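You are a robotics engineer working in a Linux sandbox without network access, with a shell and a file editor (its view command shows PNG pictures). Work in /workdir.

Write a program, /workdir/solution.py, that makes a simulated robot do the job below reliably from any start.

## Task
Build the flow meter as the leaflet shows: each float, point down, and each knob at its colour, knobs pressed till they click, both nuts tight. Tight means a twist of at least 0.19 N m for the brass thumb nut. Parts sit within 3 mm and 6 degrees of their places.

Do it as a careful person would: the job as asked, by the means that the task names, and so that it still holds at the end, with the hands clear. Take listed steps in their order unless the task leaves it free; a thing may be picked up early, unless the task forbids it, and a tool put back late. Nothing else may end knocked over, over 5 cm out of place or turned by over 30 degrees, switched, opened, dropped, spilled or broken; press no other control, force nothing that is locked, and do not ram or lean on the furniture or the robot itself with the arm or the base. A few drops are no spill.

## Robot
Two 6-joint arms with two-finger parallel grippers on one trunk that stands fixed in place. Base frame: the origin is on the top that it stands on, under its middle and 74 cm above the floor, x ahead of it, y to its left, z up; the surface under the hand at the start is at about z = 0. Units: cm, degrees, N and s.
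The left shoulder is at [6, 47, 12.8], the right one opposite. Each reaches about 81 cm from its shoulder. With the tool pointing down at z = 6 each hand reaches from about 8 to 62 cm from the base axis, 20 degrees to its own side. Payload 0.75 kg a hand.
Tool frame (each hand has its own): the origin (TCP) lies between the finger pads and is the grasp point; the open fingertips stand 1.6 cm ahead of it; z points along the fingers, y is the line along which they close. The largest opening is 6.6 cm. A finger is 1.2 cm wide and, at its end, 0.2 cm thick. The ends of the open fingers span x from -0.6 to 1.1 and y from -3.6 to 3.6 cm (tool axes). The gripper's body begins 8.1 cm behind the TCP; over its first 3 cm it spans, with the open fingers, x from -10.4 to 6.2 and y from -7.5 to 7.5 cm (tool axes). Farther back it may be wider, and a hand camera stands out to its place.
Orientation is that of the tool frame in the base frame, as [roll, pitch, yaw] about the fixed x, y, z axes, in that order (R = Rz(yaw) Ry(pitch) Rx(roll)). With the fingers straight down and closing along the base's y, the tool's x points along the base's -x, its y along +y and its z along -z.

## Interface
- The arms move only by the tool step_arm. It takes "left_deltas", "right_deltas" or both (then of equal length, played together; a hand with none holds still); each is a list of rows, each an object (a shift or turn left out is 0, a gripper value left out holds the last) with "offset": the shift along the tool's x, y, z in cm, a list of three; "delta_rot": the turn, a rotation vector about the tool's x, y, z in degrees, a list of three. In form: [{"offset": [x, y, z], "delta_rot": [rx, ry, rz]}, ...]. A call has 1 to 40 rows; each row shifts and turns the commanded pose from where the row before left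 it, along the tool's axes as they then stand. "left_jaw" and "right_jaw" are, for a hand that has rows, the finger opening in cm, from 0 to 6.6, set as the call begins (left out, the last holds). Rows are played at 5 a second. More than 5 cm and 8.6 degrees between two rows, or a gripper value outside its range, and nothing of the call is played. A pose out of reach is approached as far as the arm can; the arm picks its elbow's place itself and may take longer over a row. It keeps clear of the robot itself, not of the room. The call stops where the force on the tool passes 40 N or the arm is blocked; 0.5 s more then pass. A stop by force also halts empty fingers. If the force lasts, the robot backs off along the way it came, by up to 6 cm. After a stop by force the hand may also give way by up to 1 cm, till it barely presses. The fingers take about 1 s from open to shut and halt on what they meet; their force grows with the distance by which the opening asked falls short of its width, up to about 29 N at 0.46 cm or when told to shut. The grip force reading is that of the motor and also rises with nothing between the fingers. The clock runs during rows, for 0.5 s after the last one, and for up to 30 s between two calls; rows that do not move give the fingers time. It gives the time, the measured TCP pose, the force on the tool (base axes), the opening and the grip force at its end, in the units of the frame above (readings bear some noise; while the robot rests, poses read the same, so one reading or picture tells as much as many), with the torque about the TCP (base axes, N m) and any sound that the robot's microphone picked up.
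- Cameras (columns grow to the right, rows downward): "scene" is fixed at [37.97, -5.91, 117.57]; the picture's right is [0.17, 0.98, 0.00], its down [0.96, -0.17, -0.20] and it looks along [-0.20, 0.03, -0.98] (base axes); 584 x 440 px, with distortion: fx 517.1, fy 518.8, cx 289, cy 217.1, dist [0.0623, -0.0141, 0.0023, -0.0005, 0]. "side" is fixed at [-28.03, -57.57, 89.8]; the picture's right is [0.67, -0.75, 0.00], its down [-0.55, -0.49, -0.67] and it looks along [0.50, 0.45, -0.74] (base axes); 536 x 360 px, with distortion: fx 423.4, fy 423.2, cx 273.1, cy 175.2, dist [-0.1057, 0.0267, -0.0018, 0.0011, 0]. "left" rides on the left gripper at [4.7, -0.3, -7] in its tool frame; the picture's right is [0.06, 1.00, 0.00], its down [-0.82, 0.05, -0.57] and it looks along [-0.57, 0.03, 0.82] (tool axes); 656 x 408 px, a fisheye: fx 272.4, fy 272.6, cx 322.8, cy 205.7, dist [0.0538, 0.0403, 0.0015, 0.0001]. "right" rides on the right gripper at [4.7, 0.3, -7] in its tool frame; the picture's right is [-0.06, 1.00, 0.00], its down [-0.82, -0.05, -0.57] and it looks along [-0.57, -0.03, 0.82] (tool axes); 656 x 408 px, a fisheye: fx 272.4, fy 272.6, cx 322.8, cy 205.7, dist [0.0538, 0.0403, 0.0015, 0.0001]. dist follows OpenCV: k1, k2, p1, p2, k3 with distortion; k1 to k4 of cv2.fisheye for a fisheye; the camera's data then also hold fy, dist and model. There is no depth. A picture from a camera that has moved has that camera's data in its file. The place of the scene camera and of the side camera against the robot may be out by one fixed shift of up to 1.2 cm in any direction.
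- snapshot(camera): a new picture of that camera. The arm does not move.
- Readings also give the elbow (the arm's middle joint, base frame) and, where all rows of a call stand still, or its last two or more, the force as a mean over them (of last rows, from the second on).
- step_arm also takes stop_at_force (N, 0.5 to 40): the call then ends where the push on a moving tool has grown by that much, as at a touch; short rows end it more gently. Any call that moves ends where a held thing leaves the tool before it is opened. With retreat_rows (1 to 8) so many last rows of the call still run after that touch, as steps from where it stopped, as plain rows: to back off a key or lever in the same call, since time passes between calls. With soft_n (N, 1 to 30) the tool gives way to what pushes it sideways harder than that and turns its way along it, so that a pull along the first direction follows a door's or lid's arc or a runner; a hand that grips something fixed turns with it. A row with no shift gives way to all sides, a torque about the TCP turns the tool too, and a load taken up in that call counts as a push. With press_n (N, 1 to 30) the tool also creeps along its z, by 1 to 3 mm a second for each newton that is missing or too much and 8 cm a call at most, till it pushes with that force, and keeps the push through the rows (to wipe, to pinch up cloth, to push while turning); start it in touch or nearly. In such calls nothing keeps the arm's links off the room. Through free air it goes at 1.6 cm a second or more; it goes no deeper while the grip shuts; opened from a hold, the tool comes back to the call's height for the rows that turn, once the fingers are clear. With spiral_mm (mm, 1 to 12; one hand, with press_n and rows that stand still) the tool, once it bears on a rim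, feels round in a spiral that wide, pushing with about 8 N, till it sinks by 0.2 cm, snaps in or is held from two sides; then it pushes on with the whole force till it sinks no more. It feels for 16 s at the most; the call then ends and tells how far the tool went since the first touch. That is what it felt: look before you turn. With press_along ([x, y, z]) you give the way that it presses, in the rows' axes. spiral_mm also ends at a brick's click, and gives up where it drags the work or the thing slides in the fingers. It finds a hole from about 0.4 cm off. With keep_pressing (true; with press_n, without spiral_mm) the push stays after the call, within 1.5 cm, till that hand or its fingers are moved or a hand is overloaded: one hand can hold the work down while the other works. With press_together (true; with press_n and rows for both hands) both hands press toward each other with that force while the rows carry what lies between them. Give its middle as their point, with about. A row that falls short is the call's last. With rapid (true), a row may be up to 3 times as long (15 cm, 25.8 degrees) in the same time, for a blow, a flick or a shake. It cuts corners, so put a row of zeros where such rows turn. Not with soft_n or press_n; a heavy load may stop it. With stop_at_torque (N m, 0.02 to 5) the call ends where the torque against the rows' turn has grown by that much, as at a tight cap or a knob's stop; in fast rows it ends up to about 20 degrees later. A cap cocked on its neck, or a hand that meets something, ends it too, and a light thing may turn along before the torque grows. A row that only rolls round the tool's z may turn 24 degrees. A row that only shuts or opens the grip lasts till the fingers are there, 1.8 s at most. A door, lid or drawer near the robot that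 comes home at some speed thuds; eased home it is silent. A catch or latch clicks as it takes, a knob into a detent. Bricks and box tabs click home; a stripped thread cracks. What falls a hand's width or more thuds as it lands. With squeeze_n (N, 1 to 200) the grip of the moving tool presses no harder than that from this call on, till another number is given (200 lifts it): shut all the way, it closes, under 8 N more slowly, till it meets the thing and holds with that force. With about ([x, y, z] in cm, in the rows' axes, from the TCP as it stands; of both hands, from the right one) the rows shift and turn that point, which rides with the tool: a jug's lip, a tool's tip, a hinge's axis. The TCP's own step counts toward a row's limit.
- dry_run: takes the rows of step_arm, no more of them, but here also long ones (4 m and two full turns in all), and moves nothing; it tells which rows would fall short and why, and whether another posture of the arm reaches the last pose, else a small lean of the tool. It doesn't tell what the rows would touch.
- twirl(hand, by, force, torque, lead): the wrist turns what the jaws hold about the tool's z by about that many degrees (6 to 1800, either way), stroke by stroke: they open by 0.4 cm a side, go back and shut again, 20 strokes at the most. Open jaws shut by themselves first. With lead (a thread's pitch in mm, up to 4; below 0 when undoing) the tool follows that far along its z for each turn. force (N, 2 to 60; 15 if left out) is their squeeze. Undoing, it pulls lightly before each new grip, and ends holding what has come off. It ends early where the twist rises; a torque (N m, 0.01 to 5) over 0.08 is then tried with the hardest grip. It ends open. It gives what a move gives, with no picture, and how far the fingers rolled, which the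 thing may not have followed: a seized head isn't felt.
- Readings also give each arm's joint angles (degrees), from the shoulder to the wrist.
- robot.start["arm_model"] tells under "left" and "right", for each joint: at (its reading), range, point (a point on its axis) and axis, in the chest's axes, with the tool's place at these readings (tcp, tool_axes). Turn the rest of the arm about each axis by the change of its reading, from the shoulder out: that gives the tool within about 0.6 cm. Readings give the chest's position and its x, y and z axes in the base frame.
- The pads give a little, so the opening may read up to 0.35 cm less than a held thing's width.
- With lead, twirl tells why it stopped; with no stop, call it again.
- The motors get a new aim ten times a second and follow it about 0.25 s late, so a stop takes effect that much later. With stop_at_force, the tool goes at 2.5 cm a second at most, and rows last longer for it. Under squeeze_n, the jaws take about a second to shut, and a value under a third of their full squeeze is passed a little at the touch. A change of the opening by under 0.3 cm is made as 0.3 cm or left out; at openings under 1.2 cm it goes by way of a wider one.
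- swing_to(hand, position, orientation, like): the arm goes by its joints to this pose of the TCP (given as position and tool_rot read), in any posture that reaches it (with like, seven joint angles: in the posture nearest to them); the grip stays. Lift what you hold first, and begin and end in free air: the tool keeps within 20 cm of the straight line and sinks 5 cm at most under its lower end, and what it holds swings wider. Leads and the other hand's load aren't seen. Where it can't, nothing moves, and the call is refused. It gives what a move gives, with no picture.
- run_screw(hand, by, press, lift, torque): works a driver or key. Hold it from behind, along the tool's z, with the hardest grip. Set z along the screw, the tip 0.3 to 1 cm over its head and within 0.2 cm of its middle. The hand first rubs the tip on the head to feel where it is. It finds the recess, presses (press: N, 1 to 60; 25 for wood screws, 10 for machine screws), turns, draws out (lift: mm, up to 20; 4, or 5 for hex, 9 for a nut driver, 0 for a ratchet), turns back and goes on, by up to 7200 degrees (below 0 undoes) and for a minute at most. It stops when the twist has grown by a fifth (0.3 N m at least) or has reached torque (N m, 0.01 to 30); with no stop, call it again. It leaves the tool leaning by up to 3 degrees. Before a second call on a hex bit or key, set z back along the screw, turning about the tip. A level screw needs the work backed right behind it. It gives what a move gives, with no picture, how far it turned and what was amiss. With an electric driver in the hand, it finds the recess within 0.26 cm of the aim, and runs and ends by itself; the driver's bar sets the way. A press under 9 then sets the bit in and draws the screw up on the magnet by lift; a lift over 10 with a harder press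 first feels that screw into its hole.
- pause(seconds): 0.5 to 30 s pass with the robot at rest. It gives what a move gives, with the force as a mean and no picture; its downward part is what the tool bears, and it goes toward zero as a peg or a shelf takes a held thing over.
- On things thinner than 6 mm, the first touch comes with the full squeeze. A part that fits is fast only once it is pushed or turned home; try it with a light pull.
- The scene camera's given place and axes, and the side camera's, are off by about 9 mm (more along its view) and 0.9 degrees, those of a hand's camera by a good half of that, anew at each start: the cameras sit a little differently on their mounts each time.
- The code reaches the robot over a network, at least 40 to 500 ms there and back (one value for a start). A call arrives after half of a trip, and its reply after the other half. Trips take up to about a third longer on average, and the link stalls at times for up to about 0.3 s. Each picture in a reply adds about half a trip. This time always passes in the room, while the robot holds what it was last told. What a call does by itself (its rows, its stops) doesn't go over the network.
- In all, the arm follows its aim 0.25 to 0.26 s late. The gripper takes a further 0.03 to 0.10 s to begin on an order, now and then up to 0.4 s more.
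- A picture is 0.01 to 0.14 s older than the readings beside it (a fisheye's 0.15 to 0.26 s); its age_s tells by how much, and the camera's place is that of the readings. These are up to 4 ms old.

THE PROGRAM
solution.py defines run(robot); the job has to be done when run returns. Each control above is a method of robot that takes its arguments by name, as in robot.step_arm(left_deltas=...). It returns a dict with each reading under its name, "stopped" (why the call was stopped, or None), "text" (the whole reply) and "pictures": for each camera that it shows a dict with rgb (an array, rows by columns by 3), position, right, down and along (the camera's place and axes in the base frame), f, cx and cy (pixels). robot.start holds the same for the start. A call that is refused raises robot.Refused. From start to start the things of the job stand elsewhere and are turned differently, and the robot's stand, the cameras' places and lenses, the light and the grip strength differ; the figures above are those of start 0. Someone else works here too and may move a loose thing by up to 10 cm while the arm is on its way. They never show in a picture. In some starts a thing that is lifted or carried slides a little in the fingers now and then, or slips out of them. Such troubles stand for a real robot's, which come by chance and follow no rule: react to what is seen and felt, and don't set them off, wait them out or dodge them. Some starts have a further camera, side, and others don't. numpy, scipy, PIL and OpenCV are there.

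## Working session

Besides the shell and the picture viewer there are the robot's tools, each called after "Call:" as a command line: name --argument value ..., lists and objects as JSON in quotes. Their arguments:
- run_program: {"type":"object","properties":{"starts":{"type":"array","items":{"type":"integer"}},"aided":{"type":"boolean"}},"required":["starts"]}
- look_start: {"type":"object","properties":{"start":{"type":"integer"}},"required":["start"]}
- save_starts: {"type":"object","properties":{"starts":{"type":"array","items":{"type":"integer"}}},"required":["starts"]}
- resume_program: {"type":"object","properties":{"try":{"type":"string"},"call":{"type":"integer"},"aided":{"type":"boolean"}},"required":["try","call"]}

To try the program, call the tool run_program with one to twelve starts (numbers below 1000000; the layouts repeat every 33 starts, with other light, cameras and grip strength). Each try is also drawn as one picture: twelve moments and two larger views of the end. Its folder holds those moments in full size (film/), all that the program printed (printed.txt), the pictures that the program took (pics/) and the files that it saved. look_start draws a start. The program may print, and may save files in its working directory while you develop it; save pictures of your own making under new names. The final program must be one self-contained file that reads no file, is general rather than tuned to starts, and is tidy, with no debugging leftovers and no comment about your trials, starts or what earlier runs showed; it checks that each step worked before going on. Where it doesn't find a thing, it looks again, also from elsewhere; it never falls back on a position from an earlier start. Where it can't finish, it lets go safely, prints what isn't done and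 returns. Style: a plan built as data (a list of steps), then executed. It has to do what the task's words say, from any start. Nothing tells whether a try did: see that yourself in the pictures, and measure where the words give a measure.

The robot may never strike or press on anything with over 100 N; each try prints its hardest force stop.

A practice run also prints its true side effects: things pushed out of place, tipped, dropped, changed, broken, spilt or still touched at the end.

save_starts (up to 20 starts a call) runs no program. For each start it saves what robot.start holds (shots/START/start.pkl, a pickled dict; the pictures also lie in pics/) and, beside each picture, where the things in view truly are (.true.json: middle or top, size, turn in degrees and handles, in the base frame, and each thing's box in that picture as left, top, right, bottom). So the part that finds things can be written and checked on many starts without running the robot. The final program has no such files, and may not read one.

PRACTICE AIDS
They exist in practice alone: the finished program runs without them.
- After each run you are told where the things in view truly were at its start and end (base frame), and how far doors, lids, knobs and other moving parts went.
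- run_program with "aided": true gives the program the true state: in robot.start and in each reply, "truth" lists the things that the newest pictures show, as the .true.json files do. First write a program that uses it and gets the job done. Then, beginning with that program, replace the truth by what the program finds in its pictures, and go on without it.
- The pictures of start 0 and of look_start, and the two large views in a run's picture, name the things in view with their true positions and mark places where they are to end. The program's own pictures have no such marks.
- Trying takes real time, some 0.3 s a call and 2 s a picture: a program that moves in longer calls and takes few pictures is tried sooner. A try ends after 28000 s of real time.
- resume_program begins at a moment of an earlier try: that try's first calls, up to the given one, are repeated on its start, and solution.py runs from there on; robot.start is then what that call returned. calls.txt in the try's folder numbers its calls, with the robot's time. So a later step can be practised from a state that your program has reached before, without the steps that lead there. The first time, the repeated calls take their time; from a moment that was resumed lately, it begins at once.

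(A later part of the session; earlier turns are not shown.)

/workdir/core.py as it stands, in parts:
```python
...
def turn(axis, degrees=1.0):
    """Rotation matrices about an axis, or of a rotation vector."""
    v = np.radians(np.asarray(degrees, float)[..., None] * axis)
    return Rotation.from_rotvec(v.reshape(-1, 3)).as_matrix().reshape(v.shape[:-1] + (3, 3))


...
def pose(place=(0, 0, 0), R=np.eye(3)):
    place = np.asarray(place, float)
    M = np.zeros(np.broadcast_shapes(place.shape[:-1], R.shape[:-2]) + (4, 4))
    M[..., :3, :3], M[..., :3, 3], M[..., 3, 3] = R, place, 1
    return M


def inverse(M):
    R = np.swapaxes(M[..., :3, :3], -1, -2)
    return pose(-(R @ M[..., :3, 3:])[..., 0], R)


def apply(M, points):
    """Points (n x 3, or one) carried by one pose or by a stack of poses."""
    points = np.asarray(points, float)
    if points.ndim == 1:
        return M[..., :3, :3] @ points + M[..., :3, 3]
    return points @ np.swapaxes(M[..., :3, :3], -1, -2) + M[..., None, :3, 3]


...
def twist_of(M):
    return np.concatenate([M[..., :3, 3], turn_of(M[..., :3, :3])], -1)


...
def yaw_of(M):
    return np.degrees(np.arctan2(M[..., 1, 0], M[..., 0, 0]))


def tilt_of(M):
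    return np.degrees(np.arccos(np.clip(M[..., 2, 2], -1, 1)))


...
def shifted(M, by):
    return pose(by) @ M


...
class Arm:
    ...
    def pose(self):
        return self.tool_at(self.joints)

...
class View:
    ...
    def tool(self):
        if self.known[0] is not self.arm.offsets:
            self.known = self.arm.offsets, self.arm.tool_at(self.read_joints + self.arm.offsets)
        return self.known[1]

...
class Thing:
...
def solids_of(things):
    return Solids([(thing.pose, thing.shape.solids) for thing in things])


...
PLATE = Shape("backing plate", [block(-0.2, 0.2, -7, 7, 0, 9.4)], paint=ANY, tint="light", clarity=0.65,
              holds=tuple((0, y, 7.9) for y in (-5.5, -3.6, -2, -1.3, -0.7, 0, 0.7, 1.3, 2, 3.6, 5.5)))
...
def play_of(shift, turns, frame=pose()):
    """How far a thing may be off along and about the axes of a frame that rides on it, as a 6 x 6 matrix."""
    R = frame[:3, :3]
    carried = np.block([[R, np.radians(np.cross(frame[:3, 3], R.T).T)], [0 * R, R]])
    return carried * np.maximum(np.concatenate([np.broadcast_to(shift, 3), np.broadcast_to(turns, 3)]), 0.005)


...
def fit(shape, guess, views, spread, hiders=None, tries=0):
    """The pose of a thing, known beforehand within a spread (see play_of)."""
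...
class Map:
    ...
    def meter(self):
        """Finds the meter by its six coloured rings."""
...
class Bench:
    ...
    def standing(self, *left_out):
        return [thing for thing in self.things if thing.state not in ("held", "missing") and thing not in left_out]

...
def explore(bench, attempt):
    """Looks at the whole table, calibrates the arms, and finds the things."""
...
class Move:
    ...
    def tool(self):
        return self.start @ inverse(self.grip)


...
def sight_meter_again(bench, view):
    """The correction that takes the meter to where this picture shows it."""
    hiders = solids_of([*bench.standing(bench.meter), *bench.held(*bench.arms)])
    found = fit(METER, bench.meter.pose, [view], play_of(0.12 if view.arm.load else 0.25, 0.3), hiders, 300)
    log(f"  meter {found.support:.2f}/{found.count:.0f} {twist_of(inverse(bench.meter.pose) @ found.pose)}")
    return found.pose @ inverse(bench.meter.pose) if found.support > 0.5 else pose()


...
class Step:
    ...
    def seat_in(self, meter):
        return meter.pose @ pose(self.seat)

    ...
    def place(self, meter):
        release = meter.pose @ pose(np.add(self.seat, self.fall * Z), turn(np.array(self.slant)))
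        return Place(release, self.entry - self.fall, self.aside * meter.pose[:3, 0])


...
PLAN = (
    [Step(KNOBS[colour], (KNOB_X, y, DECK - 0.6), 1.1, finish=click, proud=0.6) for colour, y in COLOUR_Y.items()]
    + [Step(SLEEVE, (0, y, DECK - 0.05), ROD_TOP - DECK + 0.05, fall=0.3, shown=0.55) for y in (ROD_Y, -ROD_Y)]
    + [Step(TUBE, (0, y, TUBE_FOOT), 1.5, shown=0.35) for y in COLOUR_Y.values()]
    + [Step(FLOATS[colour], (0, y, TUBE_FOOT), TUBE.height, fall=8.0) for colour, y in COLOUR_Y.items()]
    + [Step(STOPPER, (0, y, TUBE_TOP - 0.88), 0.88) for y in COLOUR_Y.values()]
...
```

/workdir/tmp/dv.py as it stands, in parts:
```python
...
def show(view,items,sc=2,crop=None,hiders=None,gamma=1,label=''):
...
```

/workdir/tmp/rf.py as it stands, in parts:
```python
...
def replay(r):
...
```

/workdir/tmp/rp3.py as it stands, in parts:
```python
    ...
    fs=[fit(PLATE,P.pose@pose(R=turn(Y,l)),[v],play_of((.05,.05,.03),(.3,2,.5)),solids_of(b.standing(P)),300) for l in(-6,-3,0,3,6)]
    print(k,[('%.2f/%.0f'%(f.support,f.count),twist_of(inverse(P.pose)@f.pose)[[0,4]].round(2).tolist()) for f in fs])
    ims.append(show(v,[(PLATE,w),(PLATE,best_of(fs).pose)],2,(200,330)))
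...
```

```bash
cd /workdir && cat > tmp/rf5.py <<'E'
from rf import *
import core
core.log=lambda *a,**k:None; core.take_stock=lambda *a:None
k=sys.argv[1]; calls=list(map(int,sys.argv[2:])); b,V,again=replay('049_start'+k); explore(b,0); M=b.meter.pose
for st in PLAN[:14]: b.things.append(Thing(st.shape,st.seat_in(b.meter),'placed'))
b.things=[t for t in b.things if t.state in('fixed','placed')]; place=PLAN[14].place(b.meter); ims=[]; keep=[]
for c in calls:
    v=next(v for v in V if v.call==c); v.opening=0; skew=sight_meter_again(b,v); H=solids_of(b.standing())
    F=[fit(PLATE,skew@shifted(place.pose,(dx,dy,dz))@pose(7.9*Z,turn(X,a))@pose(-7.9*Z),[v],play_of((0.3,0.4,0.4),(3,2,2),pose(7.9*Z)),H,500) for dz in (0,1,2,3,4.5) for dy in (-1,0,1.5) for a in (-8,0,8) for dx in (0,)]
    F.sort(key=lambda f:-f.score); f=F[0]
    for g in F[:3]:
        P=inverse(skew@M)@g.pose; print(c,'%.2f/%.0f'%(g.support,g.count),'corner',apply(P,(0,7,0)),'far',apply(P,(0,-7,0)),'top',apply(P,7.9*Z),'rot',twist_of(P)[3:])
    ims.append(show(v,[(PLATE,f.pose)],2,(260,220),H,label=str(c))); keep.append((c,v,f.pose,skew))
while len(ims)%3: ims.append(0*ims[0])
cv2.imwrite('tmp/o%s.png'%k,np.vstack([np.hstack(ims[i:i+3]) for i in range(0,len(ims),3)]))
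for v in V:
    if v.arm.side=='right' and calls[0]-20<v.call<calls[0]: print(v.call,v.read_joints+v.arm.offsets,v.tool[:3,3],180-tilt_of(v.tool))
print([a.offsets for a in b.arms], b.things[3].pose[:3,3], yaw_of(b.things[3].pose), M[:3,3])
E
export OMP_NUM_THREADS=1; (python3 tmp/rf5.py 432 797 800 814 817 820 835 > tmp/a.txt 2>&1 &) ; python3 tmp/rf5.py 425 691 694 702 705 708 723 726 729 743; sleep 1; cat tmp/a.txt; sed -n '/    def send(self/,/    def slide(self/p' solution.py; sed -n '/^class Step/,/^PLAN/p' solution.py
```

```text
691 0.83/58 corner [2.28 6.73 5.21] far [ 2.08 -7.1   7.37] top [ 2.08  1.04 14.09] rot [-8.89 -0.75 -0.79]
691 0.82/58 corner [2.27 6.73 5.2 ] far [ 2.09 -7.1   7.39] top [ 2.13  1.05 14.1 ] rot [-9.01 -0.45 -0.7 ]
691 0.81/58 corner [2.24 6.71 5.17] far [ 2.12 -7.11  7.41] top [ 2.19  1.07 14.09] rot [-9.22  0.03 -0.51]
694 0.81/62 corner [1.81 6.44 3.1 ] far [ 1.79 -7.36  5.46] top [ 2.09  0.87 12.06] rot [-9.72  2.09 -0.24]
694 0.80/62 corner [1.81 6.44 3.1 ] far [ 1.79 -7.36  5.46] top [ 2.09  0.87 12.06] rot [-9.7   2.1  -0.27]
694 0.80/59 corner [1.67 6.37 2.96] far [ 1.73 -7.42  5.39] top [ 2.09  0.84 11.95] rot [-9.97  2.86 -0.03]
702 0.86/59 corner [1.86 6.24 2.45] far [ 1.82 -7.54  4.94] top [ 1.96  0.76 11.47] rot [-10.24   0.85  -0.25]
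702 0.84/59 corner [1.82 6.22 2.43] far [ 1.81 -7.56  4.91] top [ 1.91  0.73 11.44] rot [-10.18   0.66  -0.12]
702 0.81/57 corner [2.02 6.31 2.59] far [ 1.88 -7.47  5.01] top [ 1.96  0.79 11.58] rot [-9.97 -0.01 -0.57]
705 0.87/64 corner [1.4  5.94 3.93] far [ 1.61 -7.81  6.59] top [ 1.79  0.57 13.01] rot [-11.     2.17   0.63]
705 0.84/62 corner [1.57 6.02 4.07] far [ 1.68 -7.73  6.66] top [ 1.8   0.61 13.13] rot [-10.66   1.32   0.34]
705 0.83/61 corner [0.97 5.72 3.53] far [ 1.25 -8.    6.27] top [ 1.56  0.41 12.63] rot [-11.32   3.33   0.82]
708 0.85/64 corner [1.47 6.61 4.1 ] far [ 1.5  -7.22  6.27] top [ 1.63  0.91 12.99] rot [-8.9   1.06  0.05]
708 0.84/63 corner [1.39 6.57 4.03] far [ 1.47 -7.26  6.24] top [ 1.64  0.9  12.93] rot [-9.07  1.54  0.2 ]
708 0.84/63 corner [1.37 6.56 4.02] far [ 1.47 -7.26  6.25] top [ 1.67  0.91 12.93] rot [-9.18  1.82  0.24]
723 0.82/64 corner [1.81 7.18 3.53] far [ 1.98 -6.7   5.36] top [ 1.97  1.27 12.28] rot [-7.5   0.61  0.63]
723 0.82/64 corner [1.79 7.17 3.51] far [ 1.97 -6.71  5.35] top [ 1.97  1.26 12.26] rot [-7.53  0.72  0.67]
723 0.82/64 corner [1.78 7.16 3.51] far [ 1.96 -6.72  5.33] top [ 1.95  1.25 12.25] rot [-7.51  0.6   0.71]
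726 0.82/60 corner [1.22 6.83 4.09] far [ 1.59 -7.01  6.16] top [ 1.8   1.09 12.93] rot [-8.57  2.94  1.29]
726 0.80/60 corner [1.5  6.95 4.32] far [ 1.71 -6.91  6.27] top [ 1.75  1.12 13.12] rot [-8.03  1.15  0.76]
726 0.80/60 corner [1.5  6.95 4.32] far [ 1.71 -6.91  6.28] top [ 1.79  1.13 13.12] rot [-8.09  1.37  0.77]
729 0.86/63 corner [1.59 6.39 3.85] far [ 1.65 -7.43  6.04] top [ 1.76  0.72 12.75] rot [-9.02  1.03  0.16]
729 0.85/63 corner [1.56 6.38 3.82] far [ 1.64 -7.44  6.05] top [ 1.79  0.72 12.73] rot [-9.17  1.37  0.24]
729 0.84/61 corner [1.6  6.4  3.87] far [ 1.65 -7.43  6.04] top [ 1.74  0.71 12.76] rot [-8.93  0.82  0.14]
743 0.80/61 corner [1.56 7.15 3.54] far [ 1.62 -6.78  4.91] top [ 1.77  0.96 12.08] rot [-5.64  1.35  0.19]
743 0.79/59 corner [2.08 7.35 4.01] far [ 1.98 -6.59  5.25] top [ 1.97  1.08 12.5 ] rot [-5.07 -0.46 -0.38]
743 0.76/59 corner [1.62 7.17 3.54] far [ 1.63 -6.76  4.94] top [ 1.85  1.   12.1 ] rot [-5.74  1.65 -0.06]
676 [ 16.78   8.51 104.12  47.2   62.18 -96.03] [ 42.54 -22.44  15.56] 42.85440752415238
681 [  16.56   13.61  109.56   51.28   56.25 -103.82] [ 42.23 -22.7    9.55] 42.41741432649309
685 [ 16.27   9.19 105.79  47.47  62.57 -96.24] [ 41.91 -22.91  14.22] 42.48880242175824
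[array([-1.66,  0.11, -0.29,  2.75, -1.87, -2.5 ]), array([-1.4 ,  0.03,  0.32,  2.07,  1.07, -2.53])] [ 38.38 -16.21   0.05] 0.9553696381669327 [32.24 14.78  0.01]
797 0.74/54 corner [2.07 7.35 5.71] far [ 1.84 -6.58  7.07] top [ 2.11  1.15 14.25] rot [-5.55  1.08 -1.01]
797 0.74/54 corner [2.   7.31 5.66] far [ 1.81 -6.62  7.06] top [ 2.11  1.13 14.22] rot [-5.72  1.4  -0.84]
797 0.74/55 corner [2.01 7.32 5.68] far [ 1.8  -6.62  7.03] top [ 2.05  1.11 14.22] rot [-5.52  1.   -0.92]
800 0.70/57 corner [1.76 6.51 3.87] far [ 1.74 -7.32  6.03] top [ 1.89  0.81 12.75] rot [-8.87  1.01 -0.18]
800 0.69/58 corner [1.8  6.54 3.89] far [ 1.74 -7.3   6.04] top [ 1.92  0.83 12.77] rot [-8.84  1.07 -0.31]
800 0.69/58 corner [1.67 6.47 3.83] far [ 1.69 -7.37  5.95] top [ 1.79  0.75 12.7 ] rot [-8.74  0.84  0.  ]
814 0.49/48 corner [ 1.25 10.44  3.23] far [ 1.89 -3.54  3.85] top [ 1.8   3.81 11.43] rot [-2.55  1.76  2.59]
814 0.46/42 corner [ 2.42 10.91  5.4 ] far [ 1.64 -3.07  5.16] top [ 1.93  3.78 13.18] rot [ 0.98 -0.66 -3.23]
814 0.42/37 corner [1.09 9.01 4.28] far [ 1.74 -4.94  5.36] top [ 1.79  2.66 12.68] rot [-4.5   2.81  2.56]
817 0.48/41 corner [ 1.43 10.79  6.23] far [ 2.03 -3.19  6.66] top [ 1.89  4.05 14.34] rot [-1.77  1.24  2.45]
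817 0.45/47 corner [ 1.25 10.5   3.21] far [ 1.94 -3.47  3.9 ] top [ 1.78  3.92 11.45] rot [-2.86  1.37  2.79]
817 0.44/36 corner [2.24 7.42 4.16] far [ 1.94 -6.58  3.88] top [ 2.09  0.26 11.92] rot [ 1.15  0.   -1.27]
820 0.71/58 corner [1.64 6.89 4.27] far [ 1.67 -6.96  6.34] top [ 1.84  1.13 13.12] rot [-8.5   1.32  0.03]
820 0.70/58 corner [1.64 6.88 4.27] far [ 1.68 -6.96  6.35] top [ 1.84  1.14 13.12] rot [-8.56  1.35  0.05]
820 0.70/58 corner [1.59 6.86 4.25] far [ 1.65 -6.99  6.31] top [ 1.78  1.1  13.09] rot [-8.46  1.15  0.13]
835 0.65/63 corner [ 1.   10.32  4.07] far [ 1.71 -3.62  5.16] top [ 1.73  3.98 12.48] rot [-4.56  2.82  2.78]
835 0.50/46 corner [ 1.05 10.37  3.04] far [ 1.82 -3.59  3.84] top [ 1.74  3.85 11.32] rot [-3.33  2.3   3.06]
835 0.44/40 corner [ 2.53 10.98  5.39] far [ 1.73 -3.    5.15] top [ 2.05  3.85 13.17] rot [ 0.99 -0.57 -3.29]
778 [ 43.5   45.8   39.69  40.2  115.73  69.39] [32.81 -5.24 17.54] 43.87724451252848
783 [ 24.17   0.02 107.57  13.89  64.32 -59.62] [ 38.5  -27.4   14.61] 15.24811161277313
787 [ 24.09   4.67 112.17  15.03  55.51 -62.04] [ 39.03 -27.27   9.52] 15.020030128877124
791 [ 23.84   1.6  106.41  13.85  65.1  -59.69] [ 38.92 -27.43  14.16] 14.618921342244619
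[array([-0.65, -0.33, -0.11,  1.79, -0.02, -0.44]), array([ 1.05,  0.71, -0.59, -3.83,  0.82,  0.28])] [ 35.15 -27.54   0.03] -11.466589708380003 [32.06 -0.09  0.01]
    def send(self, goals, jaw=None):
        """Plays a row for each pose, given as the robot reads it."""
        settings = {}
        if jaw is not None:
            self.jaw = settings[self.side + "_jaw"] = float(np.clip(jaw, 0, WIDE_OPEN))
        for first in range(0, len(goals), 40):
            rows, end = self.rows(goals[first:first + 40])
            self.read(self.robot.step_arm(**rows, **settings))
            why = self.reply["stopped"] or ("out of reach" if "out of reach" in self.reply["text"] else None)
            self.command = self.reading if why else end
            if why:
                raise Trouble(f"the {self.side} arm stopped: {why}")

    def play(self, aims, jaw=None):
        """Aims at each set of joint angles in turn."""
        self.send(self.as_read(self.divide([self.corrected(self.command), *aims], 4.5, 8.0)), jaw)

    def roll(self, by):
        """Turns the wrist alone; gives the twist (N m) that is read against a clockwise turn."""
        self.send(self.command @ pose(R=turn(Z, np.linspace(0, by, int(abs(by) / 20) + 2)[1:])))
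        return self.reply[self.side + "_wrist_torque"][2]

    def follow(self, path, jaw=None, eased=False, learn=0.7):
        """Moves through joint angles, aiming beyond them by what each joint sags and sticks."""
        path = self.divide([self.joints, *path], 3.5, 6.5, eased)
        heading = np.clip(np.diff(path, axis=0, prepend=[self.joints]) / 0.05, -1, 1)
        self.play(path + self.sag + SLACK * heading, jaw)
        self.sag = np.clip(self.sag + learn * np.abs(heading[-1]) * (path[-1] - self.joints), -2, 2)

    def slide(self, goal, step=0.8, learn=0.7):
class Step:
    """A part, its seat in the meter's frame, and the skills that put it there and finish it.

    The part first meets the meter at entry above its seat. If fall is given,
    it is let go that much above the seat, turned by slant, while the hand
    steps back by aside. Till it is finished it may stand proud of its seat,
    where at least the share shown of its edges has to be seen.
    """
    shape: Shape
    seat: tuple
    entry: float
    put: Callable = insert
    finish: Callable = None
    fall: float = 0.0
    slant: tuple = (0, 0, 0)
    aside: float = 0.0
    proud: float = 0.0
    shown: float = 0.42

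    def seat_in(self, meter):
        return meter.pose @ pose(self.seat)

    def is_seated(self, part, meter):
        off = part.middle - apply(self.seat_in(meter), self.shape.middle)
        return part.shape is self.shape and tilt_of(part.pose) < 5 and norm(off[:2]) < 0.38 and off[2] < 0.35 + self.proud

    def place(self, meter):
        release = meter.pose @ pose(np.add(self.seat, self.fall * Z), turn(np.array(self.slant)))
        return Place(release, self.entry - self.fall, self.aside * meter.pose[:3, 0])


TUBE_FOOT = DECK - 1.5
TUBE_TOP = TUBE_FOOT + TUBE.height
PLATE_SEAT = (SLOT_X, 0, DECK - 1.1)
BAR_FOOT = DECK + SLEEVE.height - 0.1
NUT_FOOT = BAR_FOOT + BAR.height

PLAN = (
```

View /workdir/tmp/o425.png

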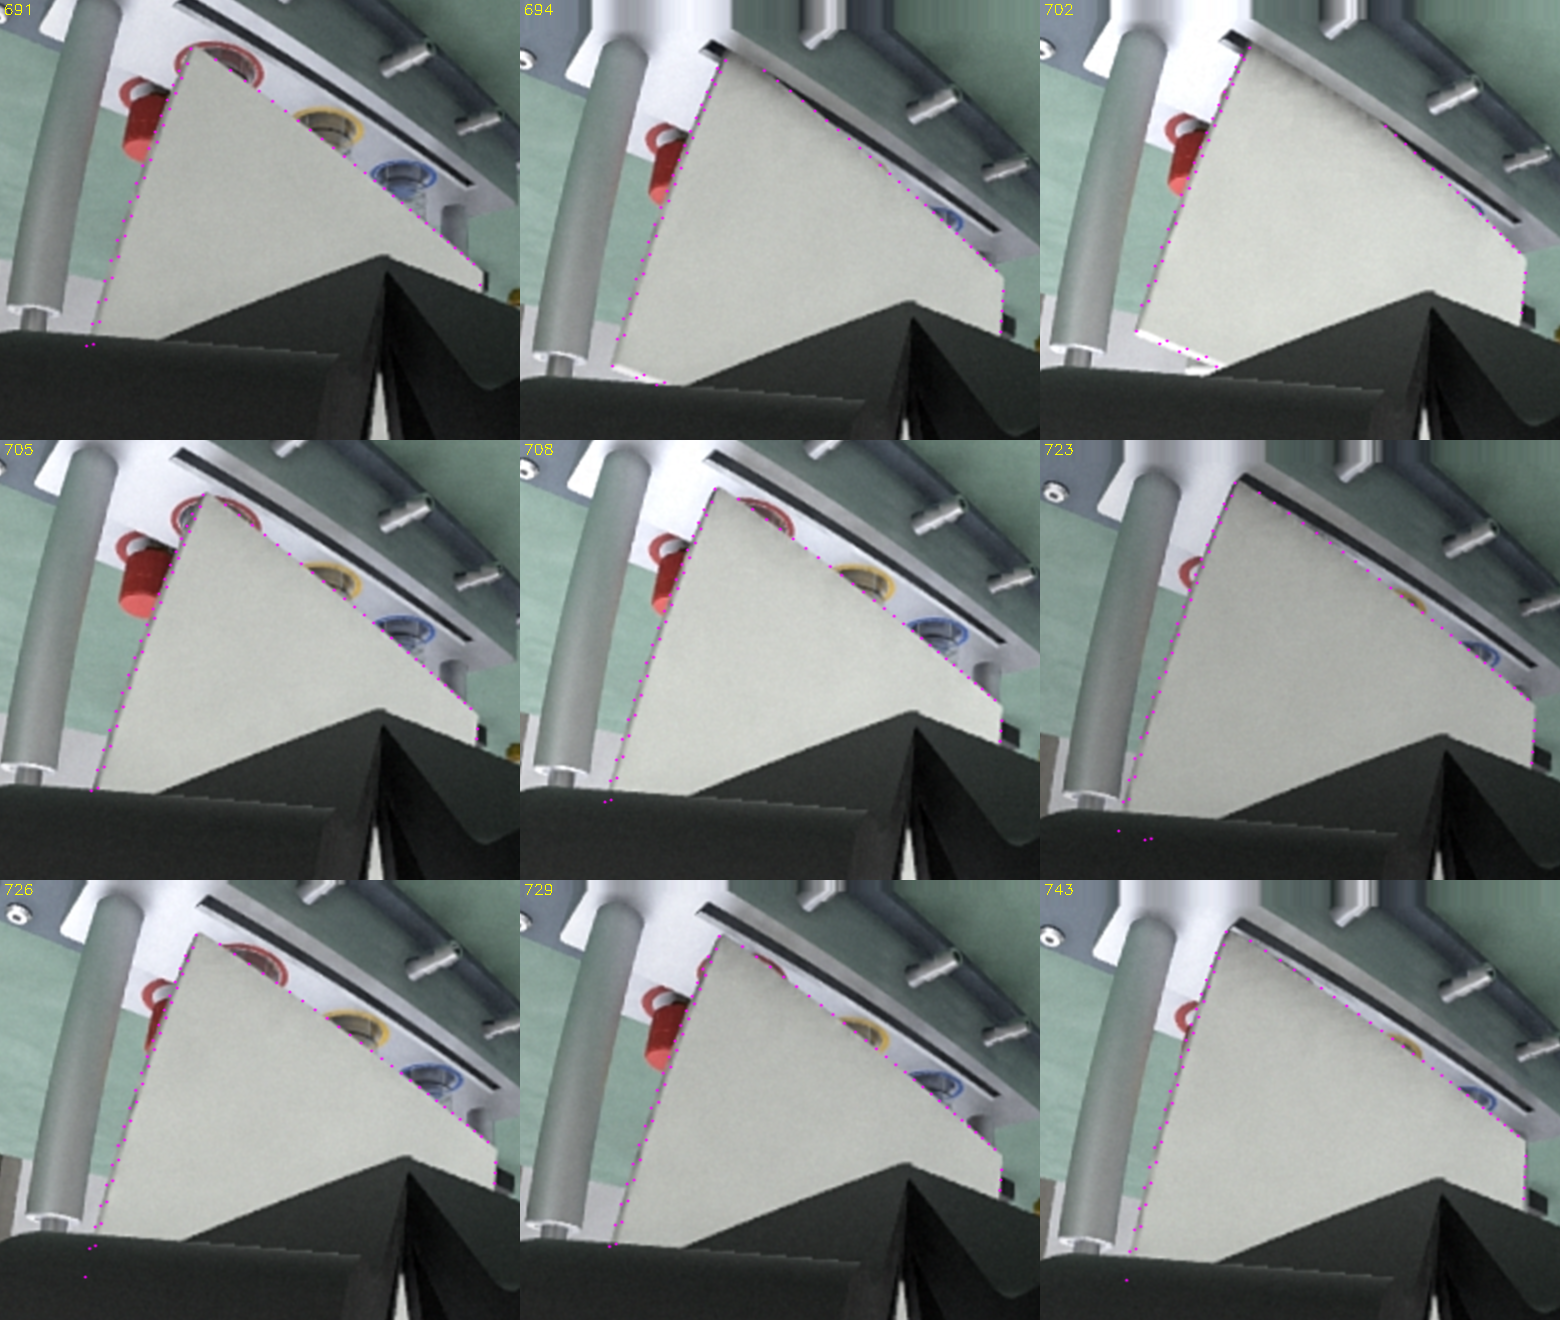

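```bash
cd /workdir; grep -ln "def slot_in" src/*; sed -n '/^def sight_plate/,/^def leans_back/p' src/8*.py; grep -n "def settle" -A24 src/*.py | cut -d- -f3- | head -30; grep -n "SLOT_X.*=\|^PAD" src/*.py; grep -n "def put_costs" -A3 src/*.py; sed -n '/^def recover/,/^def carry_out/p' src/9*.py; sed -n '/^def stops_for/,/^def relays/p' src/7*.py
```

```text
src/80_skills.py
def sight_plate(bench, arm, skew):
    """Corrects the held plate's pose by the other hand's camera, to which the meter seems moved by skew."""
    view = bench.look(bench.other(arm))
    feel_load(arm)
    guess, hiders = skew @ arm.pose @ arm.load.pose, solids_of(bench.standing())
    spread = play_of((0.1, 0.1, 0.3), (2.5, 0.4, 0.4), pose(apply(inverse(arm.load.pose), PAD)))
    near, far = (fit(PLATE, shifted(guess, -slid * Z), [view], spread, hiders, 1500) for slid in (0, 0.9))
    found = far if far.score > near.score + 0.05 else near
    log(f"  plate {found.support:.2f}/{found.count:.0f} {twist_of(inverse(guess) @ found.pose)}", arm.load.part, inverse(skew) @ found.pose)
    if found.support > 0.4:
        arm.load.pose = inverse(skew @ arm.pose) @ found.pose


def left_corner(bench, arm):
    """The held plate's lower left corner in the meter's frame."""
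    corners = apply(inverse(bench.meter.pose) @ arm.pose @ arm.load.pose, [(0, -7, 0), (0, 7, 0)])
    return corners[corners[:, 1].argmax()]


def slot_in(bench, arm, step, place):
    """Sets the slanted plate's low corner into the slot and draws it to the slot's end, so that the rest falls in."""
    back, left = bench.meter.pose[:3, :2].T
    bench.travel(arm, raised(arm, over(arm, place.pose, 0), place.entry + 2.5))
    post_witness(bench, bench.other(arm), place.pose)
    skew = sight_meter_again(bench, bench.look(bench.other(arm)))
    for behind, short in ((0, 0.35), (0, 0.35), (-0.1, 0.5), (0.1, 0.5), (-0.2, 0.35), (0.2, 0.35)):
        start = shifted(place.pose, behind * back - short * left)
        sight_plate(bench, arm, skew)
        arm.slide(over(arm, start, place.entry + 0.5), step=0.4)
        sight_plate(bench, arm, skew)
        arm.settle(over(arm, start, place.entry + 0.25), 0.06, arm.load.pose[:3, 3])
        log(f"  settled {left_corner(bench, arm)}")
        arm.slide(over(arm, start, -0.15), step=0.3, learn=0)
        log(f"  plunged {left_corner(bench, arm)}")
        for _ in range(3):
            corner = apply(inverse(arm.pose) @ bench.meter.pose, left_corner(bench, arm))
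            arm.push(1.5 * left - 2.5 * Z, corner, 0.15 * left - 0.2 * Z)
            log(f"  drawn {left_corner(bench, arm)}")
        sight_plate(bench, arm, skew)
        _, along, height = left_corner(bench, arm)
        log(f"  seen {left_corner(bench, arm)}")
        if height < DECK - 0.45 and 6.7 < along < 7.3:
            break
        arm.slide(shifted(arm.pose, 1.8 * Z), learn=0)
    else:
        raise Trouble("the backing plate does not go into its slot")
    let_go(arm, step.seat_in(bench.meter), "released", place.aside)
    bench.rise(arm)


def leans_back(bench, arm, plate):
src/20_arm.py:155:    def settle(self, goal, tolerance, point=(0, 0, 1), tries=8):
        """Brings a point of the tool level with and over its place at the goal.

        Each try backs off a little and comes down again, so that friction
        holds every joint from the side from which it goes on.
        """
        q, lower = self.joints_for(np.array([goal, shifted(goal, -0.5 * Z)]))
        down = np.where(lower - q < -0.01, -1, 1)
        back = q - down * [0.3, 0.6, 0.7, 0.4, 0.5, 0.4]
        sag, heights = self.sag, []
        for count in range(tries):
            miss = apply(self.pose, point) - apply(goal, point)
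            heights.append(miss[2])
            if norm(miss * [1, 1, 0.5]) < tolerance * (1 + 0.1 * count):
                return
            if count > 2 and min(heights[-3:]) > 0.28 and self.reply[self.side + "_contact_force"][2] > 5:
                self.sag = sag
                raise Trouble(f"something is in the {self.side} hand's way")
            self.follow([back, q - 0.2 * down, q], learn=0.6)

    def push(self, force, point, shift=(0, 0, 0)):
        """Aims each joint at a shift of the tool, and beyond by as much as makes a point of it bear with a force (N)."""
        q = self.joints
        levers = (apply(self.tool_at(q + 0.01 * np.eye(6)), point) - apply(self.pose, point)) / np.radians(0.01)
        beyond = np.degrees(0.01 * levers @ force / STIFFNESS) + np.nan_to_num(self.joints_for(shifted(self.pose, shift)) - q)
src/40_models.py:4:DECK, KNOB_DECK, KNOB_X, SLOT_X, ROD_Y, ROD_TOP = 3.5, 2.515, -4.2, 1.73, 8.6, 15.05
src/70_grips.py:5:PAD = np.array([0.1, 0, 1.0])  # the point of the tool that takes a part's hold
src/70_grips.py:80:def put_costs(bench, arm, part, place, grips):
src/70_grips.py-81-    return hold_costs(bench, arm, part, place, grips, release_opening(part.shape), place.entry + 2.5)
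src/70_grips.py-82-
src/70_grips.py-83-
def recover(bench, step, mishap, attempt):
    """Gets ready for another attempt at a step; gives its part if that has found its seat by itself."""
    if clear_hands(bench) or isinstance(mishap, Lost):
        look_again(bench, attempt, [(step.shape, step.seat_in(bench.meter))])
        for part in bench.things:
            if part.state == "loose" and step.is_seated(part, bench.meter):
                part.pose, part.state = step.seat_in(bench.meter), "placed"
                return part
    for arm in bench.arms:
        if arm.load and step.shape is not PLATE:
            costs = put_costs(bench, arm, arm.load.part, step.place(bench.meter), arm.load.pose[None])
            if attempt % 3 == 0 or costs.min() > 4 * EASY:
                put_aside(bench, arm)
    return None


def carry_out(bench, step):
def stops_for(bench, part, lying):
    """Free places on the mat, between the arms, where a part may be stood or laid down."""
    shape, ways = part.shape, [pose()]
    if lying:
        rest = min(shape.lying, key=lambda rest: abs(tilt_of(rest) - tilt_of(part.pose)))
        ways = [flat(0, 0, 0, yaw) @ rest for yaw in range(0, 360, 45 if shape.is_round else 360)]
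    x, y, yaw = grid(np.arange(10, 45, 2.0), np.arange(-24, 25, 2.0), (0,) if shape.is_round else (0, 45, 90, 135))
    spots = pose(np.column_stack([x, y, 0 * x]), turn(Z, yaw))
    balls = np.vstack([filling(shape, way) for way in ways])
    solids = solids_of([*bench.fixed[1:], *bench.standing(part)])
    gaps = (solids.distance(apply(spots, balls[:, :3]), 9.0) - balls[:, 3]).min(1)
    chosen = []
    for k in np.argsort(0.2 * np.abs(y) + 0.05 * x - np.minimum(gaps, 5)):
        if len(chosen) < 3 and gaps[k] > 1.2 and all(norm((spot - spots[k])[:3, 3]) > 7 for spot in chosen):
            chosen.append(spots[k])
    return [Place(spot @ way) for spot in chosen for way in ways]


def relays(bench, part, place):
```

```bash
cd /workdir && ls src tmp | head -100 && wc -l src/*.py solution.py && cmp solution.py tmp/final_v3.py && echo same
```

```text
src:
10_geometry.py
20_arm.py
25_view.py
30_space.py
35_shapes.py
40_models.py
45_fit.py
50_search.py
52_finder.py
55_calibration.py
60_bench.py
65_survey.py
70_grips.py
80_skills.py
90_plan.py
95_run.py

tmp:
Ms.pkl
__pycache__
a.png
a.txt
all0.png
all1.png
all2.png
allt.pkl
b.png
b.txt
b1.py
b2.py
b3.py
b4.py
bases.pkl
c.png
c.py
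c1.py
c2.pkl
c2.py
c3.pkl
c3.py
c4.py
cal0.pkl
cal0.py
cal13.pkl
cal19.pkl
cal28.pkl
cal29.pkl
cal3.pkl
cal4.pkl
cal8.pkl
calb0.pkl
calb13.pkl
calb19.pkl
calb28.pkl
calb29.pkl
calb3.pkl
calb4.pkl
calb8.pkl
cc.py
core_v2.py
d.png
d1.py
d2.py
d3.py
dev041.py
dr.py
drop_tail.py
dry.pkl
ds.py
ds2.py
ds3.py
ds4.py
ds5.py
ds6.py
ds7.py
ds8.py
dv.py
e.png
e1.py
e2.py
e3.py
e4.py
e40.py
e41.py
e42.py
e43.py
e44.py
e5.py
e6.py
e7.py
ed.py
ends.py
ends2.py
ends3.py
ends4.py
f1.py
fake.py
fd.py
fd_031_start0.pkl
   119 src/10_geometry.py
   192 src/20_arm.py
    91 src/25_view.py
   165 src/30_space.py
   175 src/35_shapes.py
    66 src/40_models.py
   139 src/45_fit.py
   153 src/50_search.py
   104 src/52_finder.py
    73 src/55_calibration.py
   104 src/60_bench.py
   148 src/65_survey.py
   170 src/70_grips.py
   457 src/80_skills.py
    53 src/90_plan.py
   164 src/95_run.py
  2333 solution.py
  4706 total
same
```

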